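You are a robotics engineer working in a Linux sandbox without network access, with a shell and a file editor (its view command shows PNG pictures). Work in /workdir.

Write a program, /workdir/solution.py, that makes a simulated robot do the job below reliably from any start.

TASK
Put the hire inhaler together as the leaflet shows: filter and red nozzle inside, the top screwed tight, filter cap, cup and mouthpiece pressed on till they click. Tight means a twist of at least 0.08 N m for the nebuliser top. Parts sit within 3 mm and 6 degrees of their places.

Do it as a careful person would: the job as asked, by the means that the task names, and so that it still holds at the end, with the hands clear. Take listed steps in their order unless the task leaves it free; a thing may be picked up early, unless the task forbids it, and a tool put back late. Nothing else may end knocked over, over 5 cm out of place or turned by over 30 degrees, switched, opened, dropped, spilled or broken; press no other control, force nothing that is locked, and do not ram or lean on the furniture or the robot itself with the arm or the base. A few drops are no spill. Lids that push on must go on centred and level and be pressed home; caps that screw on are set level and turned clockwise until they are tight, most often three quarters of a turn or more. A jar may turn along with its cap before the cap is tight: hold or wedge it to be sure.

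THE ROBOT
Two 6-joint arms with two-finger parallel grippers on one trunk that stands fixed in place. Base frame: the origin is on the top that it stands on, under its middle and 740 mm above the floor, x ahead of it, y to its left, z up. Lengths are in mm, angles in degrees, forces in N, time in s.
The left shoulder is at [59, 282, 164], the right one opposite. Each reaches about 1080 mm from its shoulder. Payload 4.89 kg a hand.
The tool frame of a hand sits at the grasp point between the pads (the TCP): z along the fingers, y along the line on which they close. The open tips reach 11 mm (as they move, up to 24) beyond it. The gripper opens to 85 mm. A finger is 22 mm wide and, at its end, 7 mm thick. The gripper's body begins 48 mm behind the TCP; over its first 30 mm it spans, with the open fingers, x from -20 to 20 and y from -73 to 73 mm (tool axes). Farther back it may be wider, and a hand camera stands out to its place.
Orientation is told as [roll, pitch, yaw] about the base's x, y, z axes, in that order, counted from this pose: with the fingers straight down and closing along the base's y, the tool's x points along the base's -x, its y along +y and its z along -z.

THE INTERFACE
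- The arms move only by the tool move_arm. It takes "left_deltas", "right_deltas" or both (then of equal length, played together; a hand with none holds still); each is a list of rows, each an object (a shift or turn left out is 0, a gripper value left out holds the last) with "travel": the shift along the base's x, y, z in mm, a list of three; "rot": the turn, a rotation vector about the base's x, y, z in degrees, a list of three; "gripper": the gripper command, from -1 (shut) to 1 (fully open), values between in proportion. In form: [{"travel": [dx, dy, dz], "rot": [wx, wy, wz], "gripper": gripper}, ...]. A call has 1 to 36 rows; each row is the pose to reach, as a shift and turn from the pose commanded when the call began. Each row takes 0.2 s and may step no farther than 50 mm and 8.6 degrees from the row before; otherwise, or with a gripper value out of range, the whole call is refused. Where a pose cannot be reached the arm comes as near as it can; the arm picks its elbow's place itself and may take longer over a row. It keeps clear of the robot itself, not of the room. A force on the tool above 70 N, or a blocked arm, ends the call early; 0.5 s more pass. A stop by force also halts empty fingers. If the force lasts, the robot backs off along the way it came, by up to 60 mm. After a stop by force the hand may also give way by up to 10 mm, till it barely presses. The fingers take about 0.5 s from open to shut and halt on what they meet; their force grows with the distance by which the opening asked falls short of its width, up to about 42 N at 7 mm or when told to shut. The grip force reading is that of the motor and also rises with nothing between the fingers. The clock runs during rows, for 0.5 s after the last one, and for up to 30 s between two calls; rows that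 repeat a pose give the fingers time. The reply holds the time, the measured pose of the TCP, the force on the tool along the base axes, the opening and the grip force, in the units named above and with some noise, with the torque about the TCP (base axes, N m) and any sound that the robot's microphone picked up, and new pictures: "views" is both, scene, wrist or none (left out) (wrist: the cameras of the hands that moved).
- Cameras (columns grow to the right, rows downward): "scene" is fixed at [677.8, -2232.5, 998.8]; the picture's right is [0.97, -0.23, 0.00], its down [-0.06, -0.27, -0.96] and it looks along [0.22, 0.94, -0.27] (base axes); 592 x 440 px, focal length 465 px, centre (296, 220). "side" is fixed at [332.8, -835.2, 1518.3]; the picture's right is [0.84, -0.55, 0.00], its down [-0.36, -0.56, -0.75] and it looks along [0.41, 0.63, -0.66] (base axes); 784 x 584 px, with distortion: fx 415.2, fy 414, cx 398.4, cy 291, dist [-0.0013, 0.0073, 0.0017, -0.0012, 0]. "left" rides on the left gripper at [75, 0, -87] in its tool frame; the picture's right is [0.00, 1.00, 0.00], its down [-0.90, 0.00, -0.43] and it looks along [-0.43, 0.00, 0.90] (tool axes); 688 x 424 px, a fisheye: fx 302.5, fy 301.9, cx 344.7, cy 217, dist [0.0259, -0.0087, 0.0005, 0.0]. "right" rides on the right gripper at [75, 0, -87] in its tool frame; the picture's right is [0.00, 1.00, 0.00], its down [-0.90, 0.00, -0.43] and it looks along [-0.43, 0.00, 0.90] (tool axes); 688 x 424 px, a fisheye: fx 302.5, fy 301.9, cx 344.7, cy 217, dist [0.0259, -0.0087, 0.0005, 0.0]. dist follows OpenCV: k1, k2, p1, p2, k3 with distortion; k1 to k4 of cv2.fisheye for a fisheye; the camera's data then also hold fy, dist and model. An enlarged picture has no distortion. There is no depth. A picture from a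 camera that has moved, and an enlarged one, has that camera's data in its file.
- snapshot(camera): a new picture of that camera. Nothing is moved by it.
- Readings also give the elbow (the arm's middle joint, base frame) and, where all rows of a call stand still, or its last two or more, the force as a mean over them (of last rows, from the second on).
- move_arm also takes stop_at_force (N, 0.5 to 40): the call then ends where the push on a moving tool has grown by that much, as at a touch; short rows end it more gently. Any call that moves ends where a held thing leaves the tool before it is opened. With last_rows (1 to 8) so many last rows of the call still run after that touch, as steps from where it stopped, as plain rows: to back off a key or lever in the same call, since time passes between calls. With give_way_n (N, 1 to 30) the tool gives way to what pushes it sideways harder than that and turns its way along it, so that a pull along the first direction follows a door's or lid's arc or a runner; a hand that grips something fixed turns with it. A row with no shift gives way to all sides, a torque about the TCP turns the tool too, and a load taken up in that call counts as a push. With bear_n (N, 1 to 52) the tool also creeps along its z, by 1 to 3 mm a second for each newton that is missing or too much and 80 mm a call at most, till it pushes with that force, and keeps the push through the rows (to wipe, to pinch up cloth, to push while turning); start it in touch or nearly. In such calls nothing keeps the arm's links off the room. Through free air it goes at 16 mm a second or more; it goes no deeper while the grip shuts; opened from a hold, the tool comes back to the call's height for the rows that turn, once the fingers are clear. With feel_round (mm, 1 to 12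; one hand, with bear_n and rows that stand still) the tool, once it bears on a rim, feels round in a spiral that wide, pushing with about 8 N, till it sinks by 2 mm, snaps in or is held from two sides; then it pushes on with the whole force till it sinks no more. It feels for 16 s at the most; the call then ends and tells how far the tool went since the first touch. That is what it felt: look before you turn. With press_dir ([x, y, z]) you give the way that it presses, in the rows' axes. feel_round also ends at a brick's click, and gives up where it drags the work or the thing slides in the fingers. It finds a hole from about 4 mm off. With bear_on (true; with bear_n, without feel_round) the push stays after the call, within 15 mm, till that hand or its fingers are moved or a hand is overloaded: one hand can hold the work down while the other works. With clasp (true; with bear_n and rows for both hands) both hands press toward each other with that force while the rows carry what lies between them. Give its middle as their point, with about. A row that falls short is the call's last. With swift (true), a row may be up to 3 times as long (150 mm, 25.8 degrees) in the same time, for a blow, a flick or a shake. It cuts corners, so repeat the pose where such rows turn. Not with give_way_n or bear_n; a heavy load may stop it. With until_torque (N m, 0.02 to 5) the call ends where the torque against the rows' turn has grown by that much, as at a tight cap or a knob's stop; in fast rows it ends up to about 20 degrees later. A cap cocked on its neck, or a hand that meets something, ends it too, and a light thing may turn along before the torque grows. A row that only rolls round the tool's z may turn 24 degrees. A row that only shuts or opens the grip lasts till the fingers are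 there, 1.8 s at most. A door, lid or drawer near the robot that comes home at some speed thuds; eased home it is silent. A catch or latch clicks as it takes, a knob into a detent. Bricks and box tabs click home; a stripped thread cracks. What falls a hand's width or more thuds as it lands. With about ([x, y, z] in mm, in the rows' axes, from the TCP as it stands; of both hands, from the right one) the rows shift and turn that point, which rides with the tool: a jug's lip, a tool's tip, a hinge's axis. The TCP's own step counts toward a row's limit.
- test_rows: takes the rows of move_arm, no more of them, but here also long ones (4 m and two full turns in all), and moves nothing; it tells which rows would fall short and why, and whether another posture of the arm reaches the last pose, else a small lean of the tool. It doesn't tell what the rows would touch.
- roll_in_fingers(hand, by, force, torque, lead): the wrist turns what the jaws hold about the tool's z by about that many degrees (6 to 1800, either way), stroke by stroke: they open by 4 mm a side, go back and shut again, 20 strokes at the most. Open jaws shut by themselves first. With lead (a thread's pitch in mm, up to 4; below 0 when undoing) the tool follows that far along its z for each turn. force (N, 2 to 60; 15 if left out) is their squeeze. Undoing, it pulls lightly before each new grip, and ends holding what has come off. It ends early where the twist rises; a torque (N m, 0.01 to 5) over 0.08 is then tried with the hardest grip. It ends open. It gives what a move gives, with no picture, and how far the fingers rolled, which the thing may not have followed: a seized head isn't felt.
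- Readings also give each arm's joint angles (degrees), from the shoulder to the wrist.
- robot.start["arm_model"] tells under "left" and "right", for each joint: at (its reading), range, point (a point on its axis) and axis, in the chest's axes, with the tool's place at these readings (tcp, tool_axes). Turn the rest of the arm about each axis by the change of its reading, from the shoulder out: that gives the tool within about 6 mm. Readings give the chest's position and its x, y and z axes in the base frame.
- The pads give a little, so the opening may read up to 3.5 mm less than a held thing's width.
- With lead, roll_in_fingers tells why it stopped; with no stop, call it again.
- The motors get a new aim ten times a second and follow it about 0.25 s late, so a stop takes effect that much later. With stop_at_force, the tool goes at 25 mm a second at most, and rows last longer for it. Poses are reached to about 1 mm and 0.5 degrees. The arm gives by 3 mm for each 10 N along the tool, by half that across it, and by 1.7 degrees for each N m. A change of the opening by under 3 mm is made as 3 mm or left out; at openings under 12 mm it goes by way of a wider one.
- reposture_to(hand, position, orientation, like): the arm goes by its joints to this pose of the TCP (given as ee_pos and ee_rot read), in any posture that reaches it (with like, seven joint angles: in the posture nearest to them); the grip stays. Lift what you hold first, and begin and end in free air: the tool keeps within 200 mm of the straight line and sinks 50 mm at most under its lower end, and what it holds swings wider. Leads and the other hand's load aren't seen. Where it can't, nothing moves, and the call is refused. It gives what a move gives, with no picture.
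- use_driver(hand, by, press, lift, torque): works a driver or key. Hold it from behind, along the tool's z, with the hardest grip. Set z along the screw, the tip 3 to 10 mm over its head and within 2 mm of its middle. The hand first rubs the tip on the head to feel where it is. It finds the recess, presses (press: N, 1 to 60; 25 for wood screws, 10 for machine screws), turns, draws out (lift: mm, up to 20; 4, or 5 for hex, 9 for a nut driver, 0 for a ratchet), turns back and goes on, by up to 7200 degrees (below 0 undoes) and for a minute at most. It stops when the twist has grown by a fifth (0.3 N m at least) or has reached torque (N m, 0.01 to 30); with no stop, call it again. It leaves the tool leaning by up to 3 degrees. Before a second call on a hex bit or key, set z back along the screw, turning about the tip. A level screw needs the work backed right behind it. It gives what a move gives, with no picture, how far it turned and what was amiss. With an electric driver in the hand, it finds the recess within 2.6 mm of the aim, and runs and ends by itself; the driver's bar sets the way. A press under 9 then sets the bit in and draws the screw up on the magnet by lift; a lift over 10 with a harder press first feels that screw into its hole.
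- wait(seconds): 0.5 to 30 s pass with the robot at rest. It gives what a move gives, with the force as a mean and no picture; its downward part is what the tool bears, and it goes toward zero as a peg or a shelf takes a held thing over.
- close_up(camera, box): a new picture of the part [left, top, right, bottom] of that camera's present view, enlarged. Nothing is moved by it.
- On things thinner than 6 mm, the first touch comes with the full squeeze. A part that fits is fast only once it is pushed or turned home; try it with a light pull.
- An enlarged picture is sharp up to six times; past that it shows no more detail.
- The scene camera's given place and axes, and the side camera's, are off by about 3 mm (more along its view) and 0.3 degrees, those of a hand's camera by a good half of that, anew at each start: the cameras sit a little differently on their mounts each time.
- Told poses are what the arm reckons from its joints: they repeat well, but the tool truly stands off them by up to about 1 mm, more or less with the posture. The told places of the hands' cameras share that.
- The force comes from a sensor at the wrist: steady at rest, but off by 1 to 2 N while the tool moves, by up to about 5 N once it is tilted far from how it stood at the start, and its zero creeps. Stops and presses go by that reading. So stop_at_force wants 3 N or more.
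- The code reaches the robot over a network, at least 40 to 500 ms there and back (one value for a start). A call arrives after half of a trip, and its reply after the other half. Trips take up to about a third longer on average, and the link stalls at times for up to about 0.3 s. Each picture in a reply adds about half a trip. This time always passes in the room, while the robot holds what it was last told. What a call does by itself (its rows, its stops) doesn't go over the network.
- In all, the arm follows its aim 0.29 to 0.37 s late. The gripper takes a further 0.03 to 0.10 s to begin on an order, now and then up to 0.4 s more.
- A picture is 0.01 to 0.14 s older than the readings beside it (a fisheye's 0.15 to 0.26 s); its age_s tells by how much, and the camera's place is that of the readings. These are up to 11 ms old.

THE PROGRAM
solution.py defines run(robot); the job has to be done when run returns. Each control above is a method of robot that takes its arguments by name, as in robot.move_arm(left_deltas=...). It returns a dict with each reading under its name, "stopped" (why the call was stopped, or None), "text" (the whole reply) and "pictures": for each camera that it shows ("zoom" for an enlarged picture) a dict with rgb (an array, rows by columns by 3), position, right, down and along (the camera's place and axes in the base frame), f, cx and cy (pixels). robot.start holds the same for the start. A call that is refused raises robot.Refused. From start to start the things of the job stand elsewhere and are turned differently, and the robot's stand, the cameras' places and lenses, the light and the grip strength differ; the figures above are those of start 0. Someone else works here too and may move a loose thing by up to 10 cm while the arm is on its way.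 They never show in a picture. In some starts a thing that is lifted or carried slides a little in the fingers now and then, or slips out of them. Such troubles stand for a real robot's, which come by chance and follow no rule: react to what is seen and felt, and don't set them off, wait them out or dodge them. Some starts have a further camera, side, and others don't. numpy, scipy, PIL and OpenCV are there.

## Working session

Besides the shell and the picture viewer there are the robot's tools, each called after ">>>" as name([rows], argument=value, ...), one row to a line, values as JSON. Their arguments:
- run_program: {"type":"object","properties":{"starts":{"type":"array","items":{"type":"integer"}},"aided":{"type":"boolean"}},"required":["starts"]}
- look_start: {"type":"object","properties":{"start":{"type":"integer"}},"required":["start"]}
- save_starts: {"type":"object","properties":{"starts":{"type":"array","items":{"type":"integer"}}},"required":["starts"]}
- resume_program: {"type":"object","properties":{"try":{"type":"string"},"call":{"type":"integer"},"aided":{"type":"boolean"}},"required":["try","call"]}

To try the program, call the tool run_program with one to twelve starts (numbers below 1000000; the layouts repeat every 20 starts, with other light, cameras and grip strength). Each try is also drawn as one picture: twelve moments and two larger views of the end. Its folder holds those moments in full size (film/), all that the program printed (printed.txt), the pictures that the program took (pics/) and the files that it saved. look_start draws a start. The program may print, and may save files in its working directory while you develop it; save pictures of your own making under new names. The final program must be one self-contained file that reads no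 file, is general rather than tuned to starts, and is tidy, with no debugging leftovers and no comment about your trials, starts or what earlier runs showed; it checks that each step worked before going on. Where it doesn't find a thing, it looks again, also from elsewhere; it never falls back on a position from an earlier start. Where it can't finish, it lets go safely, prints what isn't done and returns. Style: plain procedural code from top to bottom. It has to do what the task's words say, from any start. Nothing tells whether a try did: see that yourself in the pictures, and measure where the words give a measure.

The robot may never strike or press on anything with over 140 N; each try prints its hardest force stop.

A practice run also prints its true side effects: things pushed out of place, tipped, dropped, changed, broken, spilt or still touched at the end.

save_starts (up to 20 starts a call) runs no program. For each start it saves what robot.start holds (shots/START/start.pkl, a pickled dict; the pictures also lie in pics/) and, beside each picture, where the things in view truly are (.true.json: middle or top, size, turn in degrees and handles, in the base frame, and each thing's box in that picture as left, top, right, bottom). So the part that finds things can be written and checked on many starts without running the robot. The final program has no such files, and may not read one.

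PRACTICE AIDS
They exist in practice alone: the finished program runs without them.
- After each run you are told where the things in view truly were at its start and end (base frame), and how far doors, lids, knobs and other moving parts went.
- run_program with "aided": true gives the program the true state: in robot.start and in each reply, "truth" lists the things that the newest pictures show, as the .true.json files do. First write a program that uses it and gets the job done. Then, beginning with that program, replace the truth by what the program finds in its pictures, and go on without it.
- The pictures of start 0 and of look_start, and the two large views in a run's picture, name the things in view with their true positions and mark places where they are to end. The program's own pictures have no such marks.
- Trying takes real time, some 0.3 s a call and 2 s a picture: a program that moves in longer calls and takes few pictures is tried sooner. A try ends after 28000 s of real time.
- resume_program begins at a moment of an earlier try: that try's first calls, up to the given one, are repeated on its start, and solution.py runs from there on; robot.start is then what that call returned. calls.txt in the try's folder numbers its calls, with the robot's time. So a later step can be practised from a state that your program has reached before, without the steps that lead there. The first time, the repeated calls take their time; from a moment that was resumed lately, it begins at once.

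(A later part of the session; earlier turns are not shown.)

```bash
cd /workdir && cat src/a_arm.py src/b_things.py src/c_vision.py src/d_fit.py
```

```text
"""Assemble the hire inhaler as its leaflet shows.

One arm picks and fits the parts in the leaflet's order: filter, filter cap, cup, nozzle, top,
mouthpiece. The cup turns freely on its nipple, so that arm holds it from the side while the
other arm tightens the top. All places come from the hand cameras. Lengths are in mm.
"""
import cv2
import numpy as np
from scipy.optimize import least_squares
from scipy.spatial import ConvexHull
from scipy.spatial.distance import cdist
from scipy.spatial.transform import Rotation

HANDS = ("left", "right")
UP = np.array([0.0, 0.0, 1.0])
TOOL_DOWN = np.diag([-1.0, 1.0, -1.0])

# The right arm; the left one is its mirror image.
SHOULDER = np.array([60.0, -420.0, 164.0])
UPPER_ARM, FOREARM, WRIST_SIDE, WRIST_AHEAD, WRIST_TO_TCP = 424.6, 392.0, 134.0, 100.0, 242.0
CAMERA_ON_TOOL = np.array([75.0, 0.0, -87.0])
JOINT_RANGE = np.array([[-165, 165], [-90, 107], [10, 161], [-60, 268], [12, 168], [-170, 170]])


# ---------------------------------------------------------------- geometry of the robot

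def turn(axis, degrees):
    return Rotation.from_rotvec(np.asarray(axis, float) * degrees, degrees=True).as_matrix()


def wrap(degrees, period=360):
    return (degrees + period / 2) % period - period / 2


def heading(vector):
    return float(np.degrees(np.arctan2(vector[1], vector[0])))


def at_height(point, z):
    return np.array([point[0], point[1], z], float)


def tool_axes(yaw, lean=0.0):
    """Tool pointing down, then leaned so that the fingers point toward the heading yaw."""
    return turn(UP, yaw) @ turn([0, 1, 0], -lean) @ TOOL_DOWN


def mirror(hand):
    return np.diag([1.0, -1.0 if hand == "left" else 1.0, 1.0])


def arm_frames(hand, joints):
    """TCP, tool axes, and the arm's links as (start, end, radius)."""
    pan, lift, elbow, wrist1, wrist2, wrist3 = np.radians(joints)
    ahead, side = np.array([np.cos(pan), np.sin(pan), 0]), np.array([-np.sin(pan), np.cos(pan), 0])
    knee = SHOULDER + UPPER_ARM * (ahead * np.sin(lift) + UP * np.cos(lift))
    end = knee + FOREARM * (ahead * np.sin(lift + elbow) + UP * np.cos(lift + elbow))
    slope = lift + elbow - wrist1
    out, across = ahead * np.cos(slope) - UP * np.sin(slope), -UP * np.cos(slope) - ahead * np.sin(slope)
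    z = side * np.cos(wrist2) + across * np.sin(wrist2)
    x = -out * np.cos(wrist3) - (across * np.cos(wrist2) - side * np.sin(wrist2)) * np.sin(wrist3)
    bend = end + WRIST_SIDE * side
    centre = bend + WRIST_AHEAD * out
    links = [(SHOULDER - 130 * UP, SHOULDER + 20 * UP, 70), (SHOULDER, SHOULDER + 158 * side, 66),
             (SHOULDER + 138 * side, knee + 138 * side, 56), (knee + 150 * side, knee, 66),
             (knee + 7 * side, end + 7 * side, 48), (end - 15 * side, bend, 46),
             (bend - 25 * out, centre, 46), (centre - 25 * z, centre + 95 * z, 44)]
    m = mirror(hand)
    axes = m @ np.column_stack([x, np.cross(z, x), z]) @ m
    return m @ (centre + WRIST_TO_TCP * z), axes, [(m @ a, m @ b, r) for a, b, r in links]


def joints_for(hand, position, axes):
    """Elbow-up joint angles for a pose, or None if it is out of the joints' range."""
    m = mirror(hand)
    x, z = m @ axes[:, 0], m @ axes[:, 2]
    centre = m @ position - WRIST_TO_TCP * z - SHOULDER
    distance = np.hypot(centre[0], centre[1])
    if distance < WRIST_SIDE + 20:
        return None
    pan = np.arctan2(centre[1], centre[0]) - np.arcsin(WRIST_SIDE / distance)
    ahead, side = np.array([np.cos(pan), np.sin(pan), 0]), np.array([-np.sin(pan), np.cos(pan), 0])
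    wrist2 = np.arccos(np.clip(z @ side, -0.999, 0.999))
    slope = np.arctan2(-z @ ahead, -z[2])
    out, across = ahead * np.cos(slope) - UP * np.sin(slope), -UP * np.cos(slope) - ahead * np.sin(slope)
    end = centre - WRIST_AHEAD * out
    forward, up = end @ ahead, end[2]
    cosine = (forward ** 2 + up ** 2 - UPPER_ARM ** 2 - FOREARM ** 2) / (2 * UPPER_ARM * FOREARM)
    if abs(cosine) > 1:
        return None
    elbow = np.arccos(cosine)
    lift = np.arctan2(forward, up) - np.arctan2(FOREARM * np.sin(elbow), UPPER_ARM + FOREARM * cosine)
    wrist3 = np.arctan2(-x @ (across * np.cos(wrist2) - side * np.sin(wrist2)), -x @ out)
    joints = np.degrees([pan, lift, elbow, lift + elbow - slope, wrist2, wrist3])
    return joints if np.all((joints >= JOINT_RANGE[:, 0]) & (joints <= JOINT_RANGE[:, 1])) else None


def tip_reach(width):
    """How far the fingertips stand beyond the TCP; they swing forward as they close."""
    return np.sqrt(57.15 ** 2 - (width / 2 - 5) ** 2) - 33.0


def hand_balls(width):
    """The fingers, and the gripper's body with the camera, as rows of (x, y, z, radius) in the tool's axes."""
    half, tip, balls = width / 2, tip_reach(width), []
    body = [(0, 0, -82, 38), (0, 0, -110, 42), (0, 0, -135, 42), (-48, 0, -100, 24), (-48, 0, -115, 24),
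            (50, 0, -108, 11), (66, 0, -106, 11), (78, 0, -93, 24)]
    for s in (-1, 1):
        for x in (-6.5, 0, 6.5):
            balls += [(x, s * (half + 4), tip - d, 5) for d in (5, 12, 20, 28, 36)]
        for x in (-7, 7):
            balls += [(x, s * (half + 10), tip - d, 6) for d in (15, 25, 35)]
            balls += [(x, s * (half + 11), tip - 46, 11), (x, s * (half + 26), tip - 51, 10)]
            balls += [(x, s * (half + 26 + t * (36 - half * 0.85)), tip - 51 - t * (tip + 35), 13)
                      for t in (0.25, 0.5, 0.75, 1)]
            balls += [(x, s * (half / 2 + 12), tip / 2 - 58, 14), (x, s * 38, -88, 15)]
    return np.array(balls, float), np.array(body, float)


def link_balls(links):
    return np.vstack([np.column_stack([np.linspace(a, b, n), np.full(n, r)]) for a, b, r in links
                      for n in [int(np.linalg.norm(b - a) / r * 1.5) + 2]])


def placed(balls, position, axes):
    return np.column_stack([balls[:, :3] @ axes.T + position, balls[:, 3]])


POLE = link_balls([(np.array(a, float), np.array(b, float), r) for a, b, r in
                   [((0, 0, 10), (0, 0, 45), 50), ((0, 0, 90), (-155, 0, 850), 27),
                    ((-55, 0, 105), (55, 0, 105), 27)]])


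# ---------------------------------------------------------------- the things

AROUND = np.linspace(0, 2 * np.pi, 40, endpoint=False)


def ring(radius, z):
    return np.column_stack([radius * np.cos(AROUND), radius * np.sin(AROUND), np.full(len(AROUND), z)])


def lathe(*profile):
    return [np.vstack([ring(*a), ring(*b)]) for a, b in zip(profile, profile[1:])]


def tube(*ends):
    """Oval tube along y; each end is (y, z, half width, half height, slant)."""
    return np.vstack([np.column_stack([w * np.cos(AROUND), y + h * slant * np.sin(AROUND), z + h * np.sin(AROUND)])
                      for y, z, w, h, slant in ends])


def lattice(xs, ys, zs):
    return np.array([(x, y, z) for x in xs for y in ys for z in zs], float)


def on_leaflet(points):
    """From the plane of the leaflet's slanted board to the leaflet's own axes."""
    return points @ turn([1, 0, 0], 62.3).T + [0, -26.3, 132.8]


def border(half_x, half_y, count):
    """Points around a rectangle."""
    corners = lattice((-half_x, half_x), (-half_y, half_y), [0])[[0, 1, 3, 2, 0]]
    return np.vstack([np.linspace(a, b, count, endpoint=False) for a, b in zip(corners, corners[1:])])


# Convex pieces of each thing, upright, with the origin under its axis.
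PIECES = {
    "filter port": lathe((10.6, 0), (10.6, 8.5), (9, 10.3)),
    "air port": lathe((6, 0), (6, 10.2), (4, 12)),
    "filter": lathe((6.2, 0), (7, 0.9), (7, 19), (6.2, 20)),
    "cap": lathe((13.7, 0), (13.7, 21.6), (12.8, 24)),
    "cup": lathe((15.85, 0), (15.85, 12.1), (18.45, 17.15), (18.45, 45.8), (17.8, 50)),
    "nozzle": lathe((12.1, 0), (12.1, 0.9), (6.45, 6), (6.45, 43.2), (4, 45.8)),
    "top": lathe((21.85, 0), (21.85, 12.6), (12, 27), (10.94, 27.5), (10.94, 40.7), (10, 42)),
    "mouthpiece": lathe((14.1, 0), (14.1, 34.7), (12.4, 37)) + [
        tube((-10, 26.4, 10.6, 5.3, -0.2), (-43.9, 32.6, 12.9, 4.7, -0.05)),
        tube((10, 26.15, 9, 9, 0), (26.85, 26.15, 9, 9, 0))],
}
PIECES["filled port"] = PIECES["filter port"] + PIECES["filter"]
# Edges on a thing's upper face and, at height 0, on its underside, as closed loops.
MARKS = {
    "leaflet": [on_leaflet(border(210, 150, 12))],
    "filter port": [ring(8, 9.8)],
    "filled port": [ring(6.2, 20)],
    "air port": [ring(1.9, 12)],
    "filter": [ring(6.2, 20)],
    "cap": [border(0.9, 7, 1) + [x, 0, 24] for x in (-5, 0, 5)] + [ring(10.8, 0)],
    "cup": [ring(15.87, 50)],
    "top": [ring(8.38, 42)],
}
HULLS = {name: ConvexHull(np.vstack(pieces)) for name, pieces in PIECES.items()}
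HULLS["compressor"] = ConvexHull(lattice((-85, 85), (-65, 65), (0, 74)))
HULLS["leaflet"] = ConvexHull(np.vstack([on_leaflet(border(210, 150, 1)), lattice((-145, 145), [96], [0])]))
FACES = {name: np.unique(hull.equations.round(3), axis=0) for name, hull in HULLS.items()}
BALLS = {name: np.insert(hull.points[hull.vertices][::3], 3, 0, axis=1) for name, hull in HULLS.items()}
SEEN = 0.55    # share of an outline that has to lie on edges

# Brightness, greenness and redness against the table's, as logarithms: (middle, spread).
WHITE = (0.45, -0.11, 0.06), (0.2, 0.05, 0.09)
COLOURS = {
    "table": ((0, 0, 0), (0.45, 0.045, 0.15)),
    "compressor": WHITE, "filter": WHITE, "mouthpiece": WHITE,
    "leaflet": ((0.2, -0.105, 0.11), (0.2, 0.04, 0.08)),
    "cap": ((-0.55, -0.12, -0.05), (0.25, 0.05, 0.09)),
    "cup": ((-0.2, -0.085, -0.25), (0.5, 0.05, 0.1)),
    "nozzle": ((-0.6, -0.45, 0.95), (0.4, 0.2, 0.4)),
    "top": ((-0.65, -0.19, -0.95), (0.4, 0.1, 0.3)),
}

# In the leaflet's order. grip: fingertips above the part's foot; waist: where it is taken when it lies.
# mouth, entered, seat: heights of its foot where it meets what takes it, has found its way in, and is home.
# period: the turn after which it looks the same, for parts that have to point a certain way.
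PARTS = {
    "filter": dict(port="filter port", onto="filter port", width=14, height=20, grip=12, waist=10,
                   mouth=84, entered=82, seat=74.3),
    "cap": dict(port="filter port", onto="filter", width=27.4, height=24, grip=11, waist=12,
                mouth=95, entered=84, seat=74, period=180),
    "cup": dict(port="air port", onto="air port", width=37, height=50, grip=22, waist=30,
                mouth=86, entered=83, seat=74),
    "nozzle": dict(port="air port", onto="cup", width=13, height=46, grip=36, waist=30,
                   mouth=124, entered=96, seat=92),
    "top": dict(port="air port", onto="cup", width=43.7, height=42, grip=4, waist=6,
                mouth=138, entered=122.3, seat=116),
    "mouthpiece": dict(port="air port", onto="top", width=28, height=37, grip=13, waist=28,
                       mouth=158, entered=155, seat=141.8, period=360),
}
# How else a part can come to rest: (tilt of its axis, turn about that axis).
RESTS = {"filter": [(90, 0)], "cap": [(90, 0), (180, 0)], "cup": [(90, 0), (180, 0)], "nozzle": [(97.6, 0)],
         "top": [(90, 0), (111, 0), (180, 0)], "mouthpiece": [(90, 0), (90, 180), (180, 0), (43, 90), (53, -90)]}
PORTS = {"filter port": np.array([-48.0, 0, 74]), "air port": np.array([40.0, 0, 74])}
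MOST_TRIES = 6    # at one part


# ---------------------------------------------------------------- finding things in pictures

def project(picture, points):
    """Pixel coordinates of points in the base frame."""
    x, y, z = (np.moveaxis((points - picture["position"]) @ camera_axes(picture), -1, 0))
    if picture.get("model") == "fisheye":
        sideways = np.hypot(x, y) + 1e-9
        angle = np.minimum(np.arctan2(sideways, z), 1.6)
        scale = angle * np.polyval([*picture["dist"][::-1], 1], angle ** 2) / sideways
    else:
        scale = 1 / np.maximum(z, 1)
    return np.stack([picture["cx"] + picture["f"] * scale * x,
                     picture["cy"] + picture.get("fy", picture["f"]) * scale * y], -1)


def camera_axes(picture):
    return np.column_stack([picture["right"], picture["down"], picture["along"]])


def in_place(points, pose):
    return points @ pose[1].T + pose[0]


def in_frame(image, pixels, margin=0):
    return np.all((pixels > margin) & (pixels < np.array(image.shape[1::-1]) - margin), axis=-1)


def values_at(image, pixels):
    columns = np.clip(pixels[..., 0].astype(int), 0, image.shape[1] - 1)
    return image[np.clip(pixels[..., 1].astype(int), 0, image.shape[0] - 1), columns]


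def shadow_of(picture, bodies, margin):
    """Mask of the pixels that convex bodies cover."""
    mask = np.zeros(picture["rgb"].shape[:2], np.uint8)
    for body in bodies:
        middles = (body[:, None] + body[None]).reshape(-1, 3) / 2 if len(body) < 20 else body
        cv2.fillConvexPoly(mask, cv2.convexHull(project(picture, middles).astype(np.int32)), 1)
    return cv2.dilate(mask, np.ones((2 * margin + 1, 2 * margin + 1))) > 0


def likeness(picture, name):
    """How well each pixel fits a thing's colour, 0 to 1. The green table is the reference."""
    if "tones" not in picture:
        red, green, blue = cv2.split(np.log(cv2.GaussianBlur(picture["rgb"].astype(np.float32), (0, 0), 0.8) + 8))
        tones = np.dstack([(red + green + blue) / 3, green - (red + blue) / 2, red - blue])
        greenness = cv2.blur(tones[..., 1], (7, 7))
        picture["tones"] = tones - np.median(tones[greenness > np.percentile(greenness, 97) - 0.03], axis=0)
    middle, spread = COLOURS[name]
    return np.exp(-0.5 * (((picture["tones"] - middle) / spread) ** 2).sum(axis=2))


def probes(name):
    """Points that lie within a thing's silhouette, and points that lie around it."""
    if name in ("compressor", "leaflet"):
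        x, y = (85, 65) if name == "compressor" else (210, 150)
        inner, outer = (np.vstack([border(x + d, y + d, 4) for d in steps]) for steps in ((-4, -12, -50), (5, 15, 30)))
        if name == "leaflet":
            return on_leaflet(inner), on_leaflet(outer)
        return inner + 72 * UP, outer + 60 * UP
    radius, height = PARTS[name]["width"] / 2, PARTS[name]["height"]
    inner = np.vstack([ring(0.35 * radius, height / 2)[::10], ring(0.75 * radius, height / 2)[::5]])
    outer = ring(radius + 0.4 * height + 6, height / 2)[::2]
    if name == "mouthpiece":
        return (np.vstack([inner, lattice((-5, 5), (-38, -28, -18, 20), [28])]),
                np.vstack([lattice((-26, 26), (-40, -20, 0, 20), [25]), lattice((-10, 10), (-54, 38), [28])]))
    return inner, outer


def search(pictures, name, known):
    """The likeliest rough poses of a thing on the table, with scores from 0 to 1. Known things are masked out."""
    inner, outer = probes(name)
    small = name in PARTS
    views = [(picture, likeness(picture, name), likeness(picture, "table"),
              ~shadow_of(picture, [in_place(HULLS[n].points[HULLS[n].vertices], p) for n, p in known.items()], 2))
             for picture in pictures]

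    def scores(guesses):
        turns = Rotation.from_euler("z", guesses[:, 2], degrees=True).as_matrix()
        points = np.vstack([inner, outer]) @ turns.transpose(0, 2, 1) + guesses[:, None] * [1, 1, 0]
        total, weight = 0, 0.3
        for picture, alike, table, free in views:
            pixels = project(picture, points)
            seen = in_frame(free, pixels) & values_at(free, pixels)
            match = values_at(alike, pixels)
            apart = (1 - match) * (values_at(table, pixels) if small else 1)
            within, around = seen[:, :len(inner)], seen[:, len(inner):]
            share = within.mean(axis=1) * (around.mean(axis=1) > 0.3)
            total += share * ((match[:, :len(inner)] * within).sum(axis=1) / (within.sum(axis=1) + 0.5)
                              * (apart[:, len(inner):] * around).sum(axis=1) / (around.sum(axis=1) + 0.5))
            weight += share
        return total / weight

    pitch = {"leaflet": 45, "compressor": 25, "mouthpiece": 14}.get(name, 6)
    yaws = [0] if small and name != "mouthpiece" else range(0, 180 if name == "compressor" else 360, 20)
    guesses = lattice(np.arange(-120, 720, pitch), np.arange(-450, 450, pitch), yaws)
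    rough = scores(guesses)
    for _ in range(3):
        best, step = guesses[np.argsort(-rough)[:40]], np.array([pitch, pitch, 20.0 * (len(yaws) > 1)])
        for keep in (30, 20, 10, 5, 3, 1):
            step *= 0.55
            best = np.unique((best[:, None] + step * lattice(*[(-1, 0, 1)] * 3)).reshape(-1, 3), axis=0)
            best = best[np.argsort(-scores(best))[:keep]]
        if scores(best)[0] < 0.08:
            return
        yield (at_height(best[0], 0), turn(UP, best[0, 2])), scores(best)[0]
        rough[np.linalg.norm(guesses[:, :2] - best[0, :2], axis=1) < 25 + 2 * pitch] = 0


# ---------------------------------------------------------------- measuring things by their outlines

def outline(picture, name, pose, hidden):
    """The visible outline: points in the thing's own axes, their pixels and their normals."""
    pieces = [p[cv2.convexHull(project(picture, in_place(p, pose)).astype(np.float32), returnPoints=False)[:, 0]]
              for p in PIECES.get(name, [])]
    eye = (picture["position"] - pose[0]) @ pose[1]
    marks = [mark for mark in MARKS.get(name, []) if len(mark) > 4 or pose[1][2, 2] > 0.9]    # slots only if upright
    loops = pieces + [mark for mark in marks if (eye[2] - mark[0, 2]) * np.sign(mark[0, 2] - 1) > 0.2 * np.linalg.norm(eye)]
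    corners = [project(picture, in_place(loop, pose)) for loop in loops]
    sides = [np.roll(c, -1, axis=0) - c for c in corners]
    lengths = [np.linalg.norm(s, axis=1) + 1e-9 for s in sides]
    outward = [s[:, ::-1] * [1, -1] / n[:, None] for s, n in zip(sides, lengths)]
    spacing = max(2.0, 0.7 * picture["f"] / np.linalg.norm(eye))
    points, normals = [], []
    for k, loop in enumerate(loops):
        reached = np.concatenate([[0], np.cumsum(lengths[k])])
        i, t = np.divmod(np.interp(np.arange(0, reached[-1] - 0.1, spacing), reached, np.arange(len(reached))), 1)
        i, t = i.astype(int), t[:, None]
        pixels = corners[k][i] + t * sides[k][i]
        keep = np.ones(len(i), bool)
        for j in range(len(pieces) if k < len(pieces) else 0):
            beyond = (pixels @ outward[j].T - (corners[j] * outward[j]).sum(axis=1)).max(axis=1)
            keep &= beyond > (0.01 if j > k else -0.01)
        points.append(((1 - t) * loop[i] + t * np.roll(loop, -1, axis=0)[i])[keep])
        normals.append(outward[k][i][keep])
    points, normals = np.vstack(points), np.vstack(normals)
    pixels = project(picture, in_place(points, pose))
    seen = in_frame(hidden, pixels, 3) & ~values_at(hidden, pixels)
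    return points[seen], pixels[seen], normals[seen], seen.sum() / max(len(seen), 30)


def smoothed(picture, blur):
    key = f"smoothed {blur}"
    if key not in picture:
        picture[key] = cv2.GaussianBlur(np.sqrt(picture["rgb"].astype(np.float32)), (0, 0), blur)
    return picture[key]


def contrast(image, pixels, step):
    """Difference in colour between a step to one side of each pixel and a step to the other."""
    one, two = (cv2.remap(image, (pixels + side - 0.5).astype(np.float32), None, cv2.INTER_LINEAR,
                          borderMode=cv2.BORDER_REPLICATE) for side in (step, -step))
    return np.linalg.norm(one - two, axis=2)


def edges_near(picture, pixels, normals, reach):
    """The likeliest edge along each normal, and how clearly it runs along the outline, 0 to 1."""
    image, steps = smoothed(picture, 1.2), np.arange(-reach - 0.5, reach + 0.51, 0.5)
    slopes = contrast(image, pixels[:, None] + steps[:, None] * normals[:, None], 0.5 * normals[:, None])
    best = np.argmax((slopes * np.exp(-0.5 * (steps / reach) ** 2))[:, 1:-1], axis=1) + 1
    before, peak, after = (slopes[np.arange(len(best)), best + d] for d in (-1, 0, 1))
    offsets = steps[best] + np.clip(0.25 * (before - after) / np.minimum(before - 2 * peak + after, -1e-6), -0.5, 0.5)
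    edges = pixels + offsets[:, None] * normals
    askew = contrast(image, edges[None], normals[:, ::-1] * [0.5, -0.5])[0]
    return edges, np.clip((peak - 2 * askew) / 0.1, 0, 1)


def moved(pose, change, frame=np.eye(3)):
    """A pose shifted (mm) and turned (degrees) along a frame's axes, about a point 20 mm up the thing."""
    axes = turn(frame @ change[3:6], 1) @ pose[1]
    return pose[0] + frame @ change[:3] + 20 * (pose[1] - axes)[:, 2], axes


def solve(scene, spread, start=0.0):
    """Fit outlines to edges. scene(x) lists (picture, name, pose, hidden); spread is each unknown's likely size.

    Returns x and the share of the outlines that lies on edges.
    """
    spread = np.asarray(spread, float)
    x = start / np.maximum(spread, 1e-9)
    for reach in (10, 8, 6, 4, 3, 3):
        matches, clear = [], np.zeros(0)
        for picture, name, pose, hidden in scene(x * spread):
            points, pixels, normals, share = outline(picture, name, pose, hidden)
            if share < 0.25:
                return x * spread, 0.0
            edges, weights = edges_near(picture, pixels, normals, reach)
            matches.append((points, normals, edges))
            clear = np.append(clear, weights)

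        def errors(y):
            return np.concatenate([((project(picture, in_place(points, pose)) - edges) * normals).sum(axis=1)
                                   for (picture, _, pose, _), (points, normals, edges) in zip(scene(y * spread), matches)])

        error = errors(x)
        slopes = np.column_stack([errors(x + d) - error for d in 0.01 * np.eye(len(x))]) / 0.01
        for _ in range(3):
            weighted = slopes.T * clear / (1 + (3 * error / reach) ** 2) / 8
            step = np.linalg.solve(weighted @ slopes + np.eye(len(x)), weighted @ error + x)
            x, error = x - step, error - slopes @ step
    return x * spread, float(np.mean(clear * (np.abs(error) < 2.5)))


def slid_into_place(picture, name, pose, hidden, reach):
    """The pose, slid level to where most of its outline meets edges, and a score for that."""
    _, pixels, normals, share = outline(picture, name, pose, hidden)
    if share < 0.25:
        return pose, 0.0
    middle = in_place(20 * UP, pose)
    per_mm = project(picture, middle + np.eye(3)[:2]) - project(picture, middle)
    pitch = np.clip(3 / np.linalg.norm(per_mm[0]), reach / 80, reach / 2)
    shifts = lattice(np.arange(-reach, reach, pitch), np.arange(-reach, reach, pitch), [0])
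    image, spots = smoothed(picture, 2.5), pixels[::2] + (shifts[:, :2] @ per_mm)[:, None]
    slopes = contrast(image, spots, 2 * normals[::2]) - contrast(image, spots, normals[::2, ::-1] * [2, -2])
    score = (slopes / (np.abs(slopes) + 0.4) * ~values_at(hidden, spots)).mean(axis=1)
    return (pose[0] + shifts[score.argmax()], pose[1]), score.max()


def evidence(picture, name, fit, hidden):
    """By how many points a fitted outline's supported part outweighs the rest."""
    return (fit[1] - 0.45) * max(len(outline(picture, name, fit[0], hidden)[0]), 30)


def measure(picture, name, guesses, hidden, reach, spread, frame=np.eye(3)):
    """The best fitting pose within reach of one of the guesses, and its support from 0 to 1."""
    slid = sorted((slid_into_place(picture, name, guess, hidden, reach) for guess in guesses), key=lambda s: -s[1])
    fits = []
    for pose in [guesses[0]] + [pose for pose, _ in slid[:6]]:
        change, support = solve(lambda x: [(picture, name, moved(pose, x, frame), hidden)], spread)
        fits.append((moved(pose, change, frame), support))
    return max(fits, key=lambda fit: evidence(picture, name, fit, hidden))


def corrected(picture, mount):
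    """The picture with its camera's told place corrected by a shift and turn in the camera's axes."""
    axes = camera_axes(picture)
    right, down, along = (axes @ turn(mount[3:6], 1)).T
    return dict(picture, position=picture["position"] + axes @ mount[:3], right=right, down=down, along=along)


def finger_bodies(tool, width):
    tip = tip_reach(width)
    return [in_place(lattice((-11.5, 11.5), side * (width / 2 + np.array(ys)), tip - np.array(zs)), tool)
            for side in (-1, 1) for ys, zs in (((-0.3, 8), (0, 40)), ((6, 17), (10, 42)), ((2, 35), (40, 62)))]
```

```bash
cd /workdir && cat src/e_move.py src/f_look.py
```

```text
# ---------------------------------------------------------------- what is known while the job runs

READINGS = {}    # the newest readings
PLACES = {}      # name -> pose, as last seen, of each thing that is not in a hand
ATTACHED = []    # ports, and parts that sit on the compressor, in the order they came
HELD = {}        # hand -> (name, pose in the tool's axes)
SPOTS = []       # points of the table on which a part has been seen standing
CAMERAS = {}     # hand -> (a picture, the tool's pose at that moment)
MOUNTS = {}      # hand -> correction of its camera's told place
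SOUNDS = []      # what the microphone has picked up since the present part was taken
PARKED = {}      # hand -> joint angles from which it overlooks the table


class Trouble(Exception):
    """A step did not work out."""


def other(hand):
    return HANDS[1 - HANDS.index(hand)]


def note(reply):
    READINGS.update(reply)
    SOUNDS.extend(line for line in reply["text"].splitlines() if line.startswith("heard"))
    return reply


def tool_pose(hand):
    axes = Rotation.from_euler("xyz", READINGS[hand + "_ee_rot"], degrees=True).as_matrix()
    return np.array(READINGS[hand + "_ee_pos"], float), axes @ TOOL_DOWN


def joints_of(hand):
    return np.delete(np.array(READINGS[hand + "_joint angles"], float), 2)


def opening(hand):
    return READINGS[hand + "_width"]


def held_pose(hand):
    return chained(tool_pose(hand), HELD[hand][1])


def chained(outer, inner):
    return in_place(inner[0], outer), outer[1] @ inner[1]


def inverse(pose):
    return -pose[0] @ pose[1], pose[1].T


def shifted(pose, vector):
    return pose[0] + vector, pose[1]


def drawn_back(tool, distance):
    return shifted(tool, -distance * tool[1][:, 2])


def tilt(pose):
    return np.degrees(np.arccos(np.clip(pose[1][2, 2], -1, 1)))


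def yaw_of(pose):
    return heading(pose[1][:, 0])


def swing_from(start, end):
    """The rotation vector, in degrees, that turns one set of axes into another."""
    return Rotation.from_matrix(end @ start.T).as_rotvec(degrees=True)


# ---------------------------------------------------------------- keeping clear

def gaps(hand, joints, width, ignore=(), load=None, other_joints=None):
    """Clearance of fingers, gripper, forearm and upper arm (rows) from the table and each obstacle (columns)."""
    position, axes, links = arm_frames(hand, joints)
    fingers, body = hand_balls(width)
    if load:
        fingers = np.vstack([fingers, placed(BALLS[load[0]], *load[1])])
    groups = [placed(fingers, position, axes), placed(body, position, axes), link_balls(links[4:]), link_balls(links[1:4])]
    balls, starts = np.vstack(groups), np.cumsum([0] + [len(group) for group in groups[:-1]])
    far_position, far_axes, far_links = arm_frames(other(hand), joints_of(other(hand)) if other_joints is None else other_joints)
    far_hand = placed(np.vstack(hand_balls(opening(other(hand)) if other_joints is None else 40)), far_position, far_axes)
    columns = [balls[:, 2]] + [(cdist(balls[:, :3], solid[:, :3]) - solid[:, 3]).min(axis=1)
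                               for solid in (POLE, link_balls(far_links), far_hand, link_balls(links[:3]))]
    columns[-1][starts[2]:] = np.inf
    columns += [depth_outside(name, pose, balls[:, :3]) for name, pose in PLACES.items() if name not in ignore]
    return np.minimum.reduceat(np.column_stack(columns) - balls[:, 3:], starts)


def depth_outside(name, pose, points):
    """Roughly how far points lie outside a thing's convex hull."""
    return (((points - pose[0]) @ pose[1]) @ FACES[name][:, :3].T + FACES[name][:, 3]).max(axis=1)


def risk(hand, poses, width, **scene):
    """0 where there is room for all these poses, more the tighter it gets, infinite if one is out of reach."""
    worst = 0.0
    for pose in poses:
        joints = joints_for(hand, *pose)
        if joints is None:
            return np.inf
        gap = gaps(hand, joints, width, **scene)
        gap[0, 0] = 4 * gap[0, 0] + 9    # fingertips may come close to the table
        near_limit = np.maximum(0, 8 - np.minimum(joints - JOINT_RANGE[:, 0], JOINT_RANGE[:, 1] - joints))
        worst = max(worst, (np.maximum(0, 25 - gap) ** 2 + 40 * np.maximum(0, 6 - gap) ** 2).sum() + 20 * near_limit.sum())
    return worst


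def effort(hand, poses, width, **scene):
    """The risk of poses while the other arm is parked, and a little for the wrist's way to the last one."""
    cost = risk(hand, poses, width, other_joints=PARKED[other(hand)], **scene)
    return cost if cost == np.inf else cost + 0.3 * abs(joints_for(hand, *poses[-1])[5] - joints_of(hand)[5])


def cheapest(options, failure):
    """What follows the cost in the cheapest of some tuples."""
    cost, *choice = min(options, key=lambda option: option[0], default=[np.inf])
    if cost == np.inf:
        raise Trouble(failure)
    return choice


def blocked_view(tool, point):
    """Whether the compressor or the leaflet stands between a hand's camera and a point."""
    line = np.linspace(in_place(CAMERA_ON_TOOL, tool), point, 12)[:-1]
    return any(depth_outside(name, PLACES[name], line).min() < 12 for name in ("compressor", "leaflet") if name in PLACES)


# ---------------------------------------------------------------- moving

def send(robot, hand, rows, **options):
    """Run rows of (shift, rotation vector). Returns why the call was stopped, or None."""
    deltas = [{"travel": [float(v) for v in shift], "rot": [float(v) for v in swing]} for shift, swing in rows]
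    stopped = note(robot.move_arm(**{hand + "_deltas": deltas}, **options))["stopped"]
    if hand in HELD and (opening(hand) < 6 or "left the tool" in (stopped or "")):
        raise Trouble(f"the {HELD[hand][0]} has slipped out of the fingers")
    return stopped


def follow(robot, hand, poses, **options):
    """Move through poses, in rows as short as the arm needs them."""
    origin, facing = position, axes = tool_pose(hand)
    steps = []
    for goal, goal_axes in poses:
        swing = swing_from(axes, goal_axes)
        count = int(max(np.linalg.norm(goal - position) / 45, np.linalg.norm(swing) / 8.3)) + 1
        steps += [(position + (goal - position) * t, turn(swing, t) @ axes) for t in np.arange(1, count + 1) / count]
        position, axes = goal, goal_axes
    for first in range(0, len(steps), 20):
        batch = steps[first:first + 20]
        rows = [(p - origin, swing_from(facing, a)) for p, a in batch]
        stopped = send(robot, hand, rows + rows[-1:], **options)
        if stopped:
            return stopped
        origin, facing = batch[-1]
    return None


def shift(robot, hand, vector, pitch=30.0, **options):
    """Move straight by a vector, in rows of about pitch mm. Returns why the move ended early, or None."""
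    goal, count = tool_pose(hand)[0] + vector, min(int(np.linalg.norm(vector) / pitch) + 1, 35)
    rows = [(vector * k / count, (0, 0, 0)) for k in range(1, count + 1)]
    stopped = send(robot, hand, rows + rows[-1:], **options)
    if "left the tool" in (stopped or ""):    # empty fingers have come off what they pressed
        return shift(robot, hand, goal - tool_pose(hand)[0], pitch, **options)
    return stopped


def rise_to(robot, hand, height):
    if tool_pose(hand)[0][2] < height:
        shift(robot, hand, (height - tool_pose(hand)[0][2]) * UP, 15)


def set_opening(robot, hand, width):
    note(robot.move_arm(**{hand + "_deltas": [{"gripper": float(np.clip(width / 42.5 - 1, -1, 1))}] * 2}))


def joint_steps(hand, start, end):
    """Joint angles on the way from start to end, about one row apart."""
    frames = [arm_frames(hand, joints)[:2] for joints in np.linspace(start, end, 13)]
    rows = sum(max(np.linalg.norm(b[0] - a[0]) / 40, np.linalg.norm(swing_from(a[1], b[1])) / 7.5)
               for a, b in zip(frames, frames[1:]))
    return list(np.linspace(start, end, int(rows) + 2)[1:])


def travel(robot, hand, goal):
    """Go up, across and down to a pose, at the lowest height that keeps clear of everything."""
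    first, last = joints_of(hand), joints_for(hand, *goal)
    if last is None:
        raise Trouble("a pose is out of reach")
    start, scene = arm_frames(hand, first)[:2], dict(width=opening(hand), load=HELD.get(hand))
    needed = np.minimum(np.minimum(gaps(hand, first, **scene), gaps(hand, last, **scene)) - 3, 18)
    best = -np.inf, None
    for height in np.arange(min(start[0][2], goal[0][2]), 620, 30):
        up, down = ([joints_for(hand, at_height(position, z), axes)
                     for z in np.linspace(position[2], max(height, position[2]), int(max(height - position[2], 0) / 40) + 2)]
                    for position, axes in (start, goal))
        if any(joints is None for joints in up + down):
            continue
        way = up[1:] + joint_steps(hand, up[-1], down[-1]) + down[-2::-1]
        room = min((gaps(hand, joints, **scene) - needed).min() for joints in way)
        if room > best[0] + 1:
            best = room, way
        if room >= 0:
            break
    if best[0] < -10:
        raise Trouble("there is no clear way")
    if follow(robot, hand, [arm_frames(hand, joints)[:2] for joints in best[1][:-1]] + [goal]):
        raise Trouble("the arm met something on its way")
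    miss = np.linalg.norm(tool_pose(hand)[0] - goal[0])
    if miss > 10:
        raise Trouble("the arm fell short of its pose")
    if miss > 0.7:
        follow(robot, hand, [goal])


def rise_from_start(robot, hand):
    """Fold the arm up and back, which is clear of the table wherever the things stand."""
    start = joints_of(hand)
    raised = np.array([start[0], start[1], 40 - start[1], 40, 90, start[5]])
    parked = np.array([start[0], -25, 65, 40, 90, start[5]])
    position = arm_frames(hand, parked)[0]
    parked[4:] = joints_for(hand, position, tool_axes(heading([280, 0, 0] - position), 5))[4:]
    way = joint_steps(hand, start, raised) + joint_steps(hand, raised, parked)
    PARKED[hand] = parked
    if follow(robot, hand, [arm_frames(hand, joints)[:2] for joints in way]):
        raise Trouble("the arm met something on its way up")


def is_parked(hand):
    return np.abs(joints_of(hand) - PARKED[hand]).max() < 3


def park(robot, hand):
    if not is_parked(hand):
        travel(robot, hand, arm_frames(hand, PARKED[hand])[:2])


# ---------------------------------------------------------------- looking

def wide_picture(robot, hand):
    note(robot.wait(seconds=0.5))
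    picture = robot.snapshot(camera=hand)["pictures"][hand]
    CAMERAS[hand] = picture, tool_pose(hand)
    return corrected(picture, MOUNTS.get(hand, np.zeros(6)))


def close_picture(robot, hand, point, radius):
    """An enlarged picture around a point, or None if the camera does not see it."""
    note(robot.wait(seconds=0.5))
    earlier, tool = CAMERAS[hand]
    then = in_place(in_place(point, inverse(tool_pose(hand))), tool)
    middle = project(earlier, then)
    if not in_frame(earlier["rgb"], middle, 8):
        return None
    half = np.clip(earlier["f"] * radius / np.linalg.norm(then - earlier["position"]), 58, 200)
    corner = np.clip(middle - half, 0, np.array(earlier["rgb"].shape[1::-1]) - 2 * half)
    picture = robot.close_up(camera=hand, box=[int(v) for v in (*corner, *(corner + 2 * half))])["pictures"]["zoom"]
    return corrected(picture, MOUNTS.get(hand, np.zeros(6)))


def body_of(name, pose):
    return in_place(HULLS[name].points[HULLS[name].vertices], pose)


def cover_of(picture, hand, names=(), bodies=()):
    """Mask of the hand's fingers, of some things (held or not), and of further bodies."""
    held = [in_place(piece, held_pose(hand)) for name in names if name not in PLACES for piece in PIECES[name]]
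    placed_things = [body_of(name, PLACES[name]) for name in names if name in PLACES]
    return shadow_of(picture, [*finger_bodies(tool_pose(hand), opening(hand)), *held, *placed_things, *bodies], 3)


def in_hand(hand):
    return [HELD[hand][0]] if hand in HELD else []


# ---------------------------------------------------------------- the compressor and what sits on it

def at_port(port):
    """The port and the parts on it, from the bottom up."""
    return [name for name in ATTACHED if name == port or name in PARTS and PARTS[name]["port"] == port]


def landmarks():
    """The uppermost thing at each port, but for the nozzle, which the cup hides."""
    return [[name for name in at_port(port) if name != "nozzle"][-1] for port in PORTS]


def attach(name, height, yaw):
    PLACES[name] = at_height(PLACES[PARTS[name]["port"]][0], height), turn(UP, yaw)
    ATTACHED.append(name)


def detach(name):
    ATTACHED.remove(name)
    del PLACES[name]


def twist_of(name, pose):
    """By how many degrees a part is turned from the way it should point on the compressor."""
    period = PARTS[name].get("period")
    return wrap(yaw_of(pose) - yaw_of(PLACES["compressor"]), period) if period else 0.0


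def move_compressor(pose):
    origin, swing = PLACES["compressor"][0], yaw_of(pose) - yaw_of(PLACES["compressor"])
    for name in ["compressor", *ATTACHED]:
        PLACES[name] = pose[0] + turn(UP, swing) @ (PLACES[name][0] - origin), turn(UP, yaw_of(PLACES[name]) + swing)


def compressor_between(filter_port, air_port):
    axes = turn(UP, heading(air_port - filter_port))
    return at_height((filter_port + air_port) / 2 - axes @ sum(PORTS.values()) / 2, 0), axes


def view_of(picture, hand, name):
    """The shape that shows of something on the compressor, and a mask of what may hide it."""
    later = [n for n in ATTACHED[ATTACHED.index(name) + 1:] if n in PARTS]
    return "filled port" if name == "filter" else name, cover_of(picture, hand, later + in_hand(hand))


def measure_attached(picture, hand, name, reach, height_spread=0):
    shape, hidden = view_of(picture, hand, name)
    yaws = (0, -5, 5, -10, 10, -15, 15, -20, 20) if "period" in PARTS.get(name, {}) else (0,)
    guesses = [(PLACES[name][0], turn(UP, yaw) @ PLACES[name][1]) for yaw in yaws]
    return measure(picture, shape, guesses, hidden, reach, (3, 3, height_spread, 0, 0, 10 * (len(yaws) > 1)))


def confirm_compressor(robot, hand, pose):
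    """Check a rough pose against what stands at the two ports, either way round."""
    picture, before = close_picture(robot, hand, at_height(pose[0], 105), 95), PLACES["compressor"]
    for flip in (0, 180) if picture else ():
        move_compressor((pose[0], pose[1] @ turn(UP, flip)))
        fits = {name: measure_attached(picture, hand, name, 14) for name in landmarks()}
        ends = [seen[0] for seen, _ in fits.values()]
        if min(support for _, support in fits.values()) > SEEN and abs(np.linalg.norm((ends[1] - ends[0])[:2]) - 88) < 3:
            move_compressor(compressor_between(*ends))
            PLACES.update({name: (PLACES[name][0], seen[1]) for name, (seen, _) in fits.items()})
            return True
    move_compressor(before)
    return False


def overlooks(hand):
    """Poses from which a hand's camera sees both ports from close by, the easiest first."""
    middle = at_height(PLACES["compressor"][0], max(body_of(name, PLACES[name])[:, 2].max() for name in landmarks()))
    poses = [(middle + turn(UP, yaw) @ [20, 0, 70], tool_axes(yaw)) for yaw in range(0, 360, 15)]
    return sorted(((effort(hand, [pose], 85), pose) for pose in poses), key=lambda option: option[0])


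def calibrate(robot, hand):
    """Find how the hand's camera sits on its mount, from the compressor's ports seen from several sides."""
    names, options = landmarks(), overlooks(hand)
    poses = [pose for cost, pose in options[:15] if cost < options[0][0] + 200]
    if not poses:
        raise Trouble("the compressor is out of reach")
    poses.sort(key=lambda pose: joints_for(hand, *pose)[5])
    if effort(hand, poses[:1], 85) > effort(hand, poses[-1:], 85):
        poses.reverse()
    views = []
    for pose in (poses[0], shifted(poses[len(poses) // 2], 60 * UP), poses[-1]):
        travel(robot, hand, pose)
        picture = close_picture(robot, hand, sum(in_place(10 * UP, PLACES[name]) for name in names) / 2, 72)
        for k, name in enumerate(names if picture else ()):
            seen, support = measure_attached(picture, hand, name, 12, 3)
            if support > SEEN:
                views.append((picture, k, seen, *view_of(picture, hand, name)))
    if len(views) < 4 or len({view[1] for view in views}) < 2:
        raise Trouble("the compressor is not where it was")

    def end(x, k):
        return shifted(PLACES[names[k]], np.append(x[6 + 2 * k:8 + 2 * k], 0))

    def misses(y):
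        x = y * spread
        return np.concatenate([y] + [(project(corrected(picture, x), body_of(shape, (end(x, k)[0], seen[1])))
                                      - project(picture, body_of(shape, seen)))[::9].ravel()
                                     for picture, k, seen, shape, _ in views])

    spread = np.array([2, 2, 3, 0.2, 0.2, 0.2, 5, 5, 5, 5])
    rough = least_squares(misses, np.zeros(10)).x * spread
    change, support = solve(lambda x: [(corrected(picture, rough + x), shape, end(rough + x, k), hidden)
                                       for picture, k, _, shape, hidden in views], spread / 2)
    if support < SEEN + 0.1:
        raise Trouble("the views of the compressor disagree")
    MOUNTS[hand] = (rough + change)[:6]
    move_compressor(compressor_between(end(rough + change, 0)[0], end(rough + change, 1)[0]))


def take_over(robot, hand):
    """Get the other arm out of the way and this one ready for fine work."""
    park(robot, other(hand))
    if hand not in MOUNTS:
        calibrate(robot, hand)


def inspect(robot, hand):
    """Check from close above that the parts fitted so far are on the compressor, and measure it anew."""
    for attempt in range(3):
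        set_opening(robot, hand, 85)
        travel(robot, hand, overlooks(hand)[6 * attempt][1])
        if confirm_compressor(robot, hand, PLACES["compressor"]):
            return
        if find_in_view(robot, ["compressor"]) and attempt:
            break
    raise Trouble("the compressor does not look as it should")


# ---------------------------------------------------------------- finding things

def resting(name, spot, lean, spin):
    """Poses of a part whose middle is over a spot of a level surface, at every heading that looks different."""
    poses = []
    for yaw in range(0, 360 if lean % 180 else PARTS[name].get("period", 1), 6):
        axes = turn(UP, yaw) @ turn([0, 1, 0], lean) @ turn(UP, spin)
        poses.append((spot - at_height(PARTS[name]["height"] / 2 * axes[:, 2], body_of(name, (0, axes))[:, 2].min()), axes))
    return poses


def spot_under(name):
    pose = PLACES[name]
    return at_height(in_place(PARTS[name]["height"] / 2 * UP, pose), body_of(name, pose)[:, 2].min())


def confirm_part(robot, hand, name, spots, reach=22):
    """Look for a loose part near some spots of one level surface, and note how it rests."""
    middle = np.mean(spots, axis=0)
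    picture = close_picture(robot, hand, middle + 20 * UP, 55 + 0.7 * np.linalg.norm(spots[0] - middle))
    if picture is None:
        return False
    lid = [in_place(border(85, 65, 1) + 74 * UP, PLACES["compressor"])] if middle[2] < 50 else []
    hidden = cover_of(picture, hand, [n for n in PLACES if n in PIECES and n != name], lid)
    fits = [measure(picture, name, [pose for spot in spots for pose in resting(name, spot, *rest)],
                    hidden, reach, (3, 3, 0, 0, 0, 10)) for rest in [(0, 0), *RESTS[name]]]
    pose, support = max(fits, key=lambda fit: evidence(picture, name, fit, hidden) * (1.2 if fit is fits[0] else 1))
    if support > SEEN:
        PLACES[name] = pose
    return support > SEEN


def find_in_view(robot, names):
    """Look for things with both hand cameras from where they are. Returns the names still missing."""
    pictures = {hand: wide_picture(robot, hand) for hand in HANDS}
    missing = list(names)

    def nearest(point):
        return sorted(HANDS, key=lambda hand: np.linalg.norm(pictures[hand]["position"] - point))

    for name in names:
        known = {n: p for n, p in PLACES.items() if n not in missing and n not in ATTACHED}
        found = False
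        for pose, score in search(list(pictures.values()), name, known):
            if name == "leaflet":
                views = [(p, np.zeros(p["rgb"].shape[:2], bool)) for p in pictures.values()]
                change, _ = solve(lambda x: [(p, name, moved(pose, x), hidden) for p, hidden in views], (8, 8, 0, 0, 0, 3))
                PLACES[name], found = moved(pose, change), score > 0.25
            elif name == "compressor":
                found = any(confirm_compressor(robot, hand, pose) for hand in nearest(pose[0]))
            else:
                found = any(confirm_part(robot, hand, name, [pose[0]]) for hand in nearest(pose[0]))
            if found:
                break
        if not found and name in PARTS and "compressor" not in missing:
            spots = in_place(lattice((-63, -21, 21, 63), (-42, 0, 42), [74]), PLACES["compressor"])
            found = any(confirm_part(robot, hand, name, spots) for hand in nearest(spots.mean(axis=0)))
        if found:
            missing.remove(name)
        elif name == "compressor":
            break
    return missing


def find(robot, hand, names):
    """Find things anew: from where the hands are, from their parked poses, then from lower down all round."""
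    names = find_in_view(robot, names)
    if names and not is_parked(hand):
        park(robot, hand)
        names = find_in_view(robot, names)
    for spot in ((300, 0), (150, -150), (150, 150), (450, 200), (450, -150)) if names else ():
        poses = [(np.array([*spot, 340.0]), tool_axes(yaw)) for yaw in range(0, 360, 30)]
        hand, pose = cheapest([(effort(h, [p], 85), h, p) for h in HANDS for p in poses], "no lookout is in reach")
        park(robot, other(hand))
        travel(robot, hand, pose)
        names = find_in_view(robot, names)
        if not names:
            break
    if names:
        raise Trouble("could not find the " + " and the ".join(names))
```

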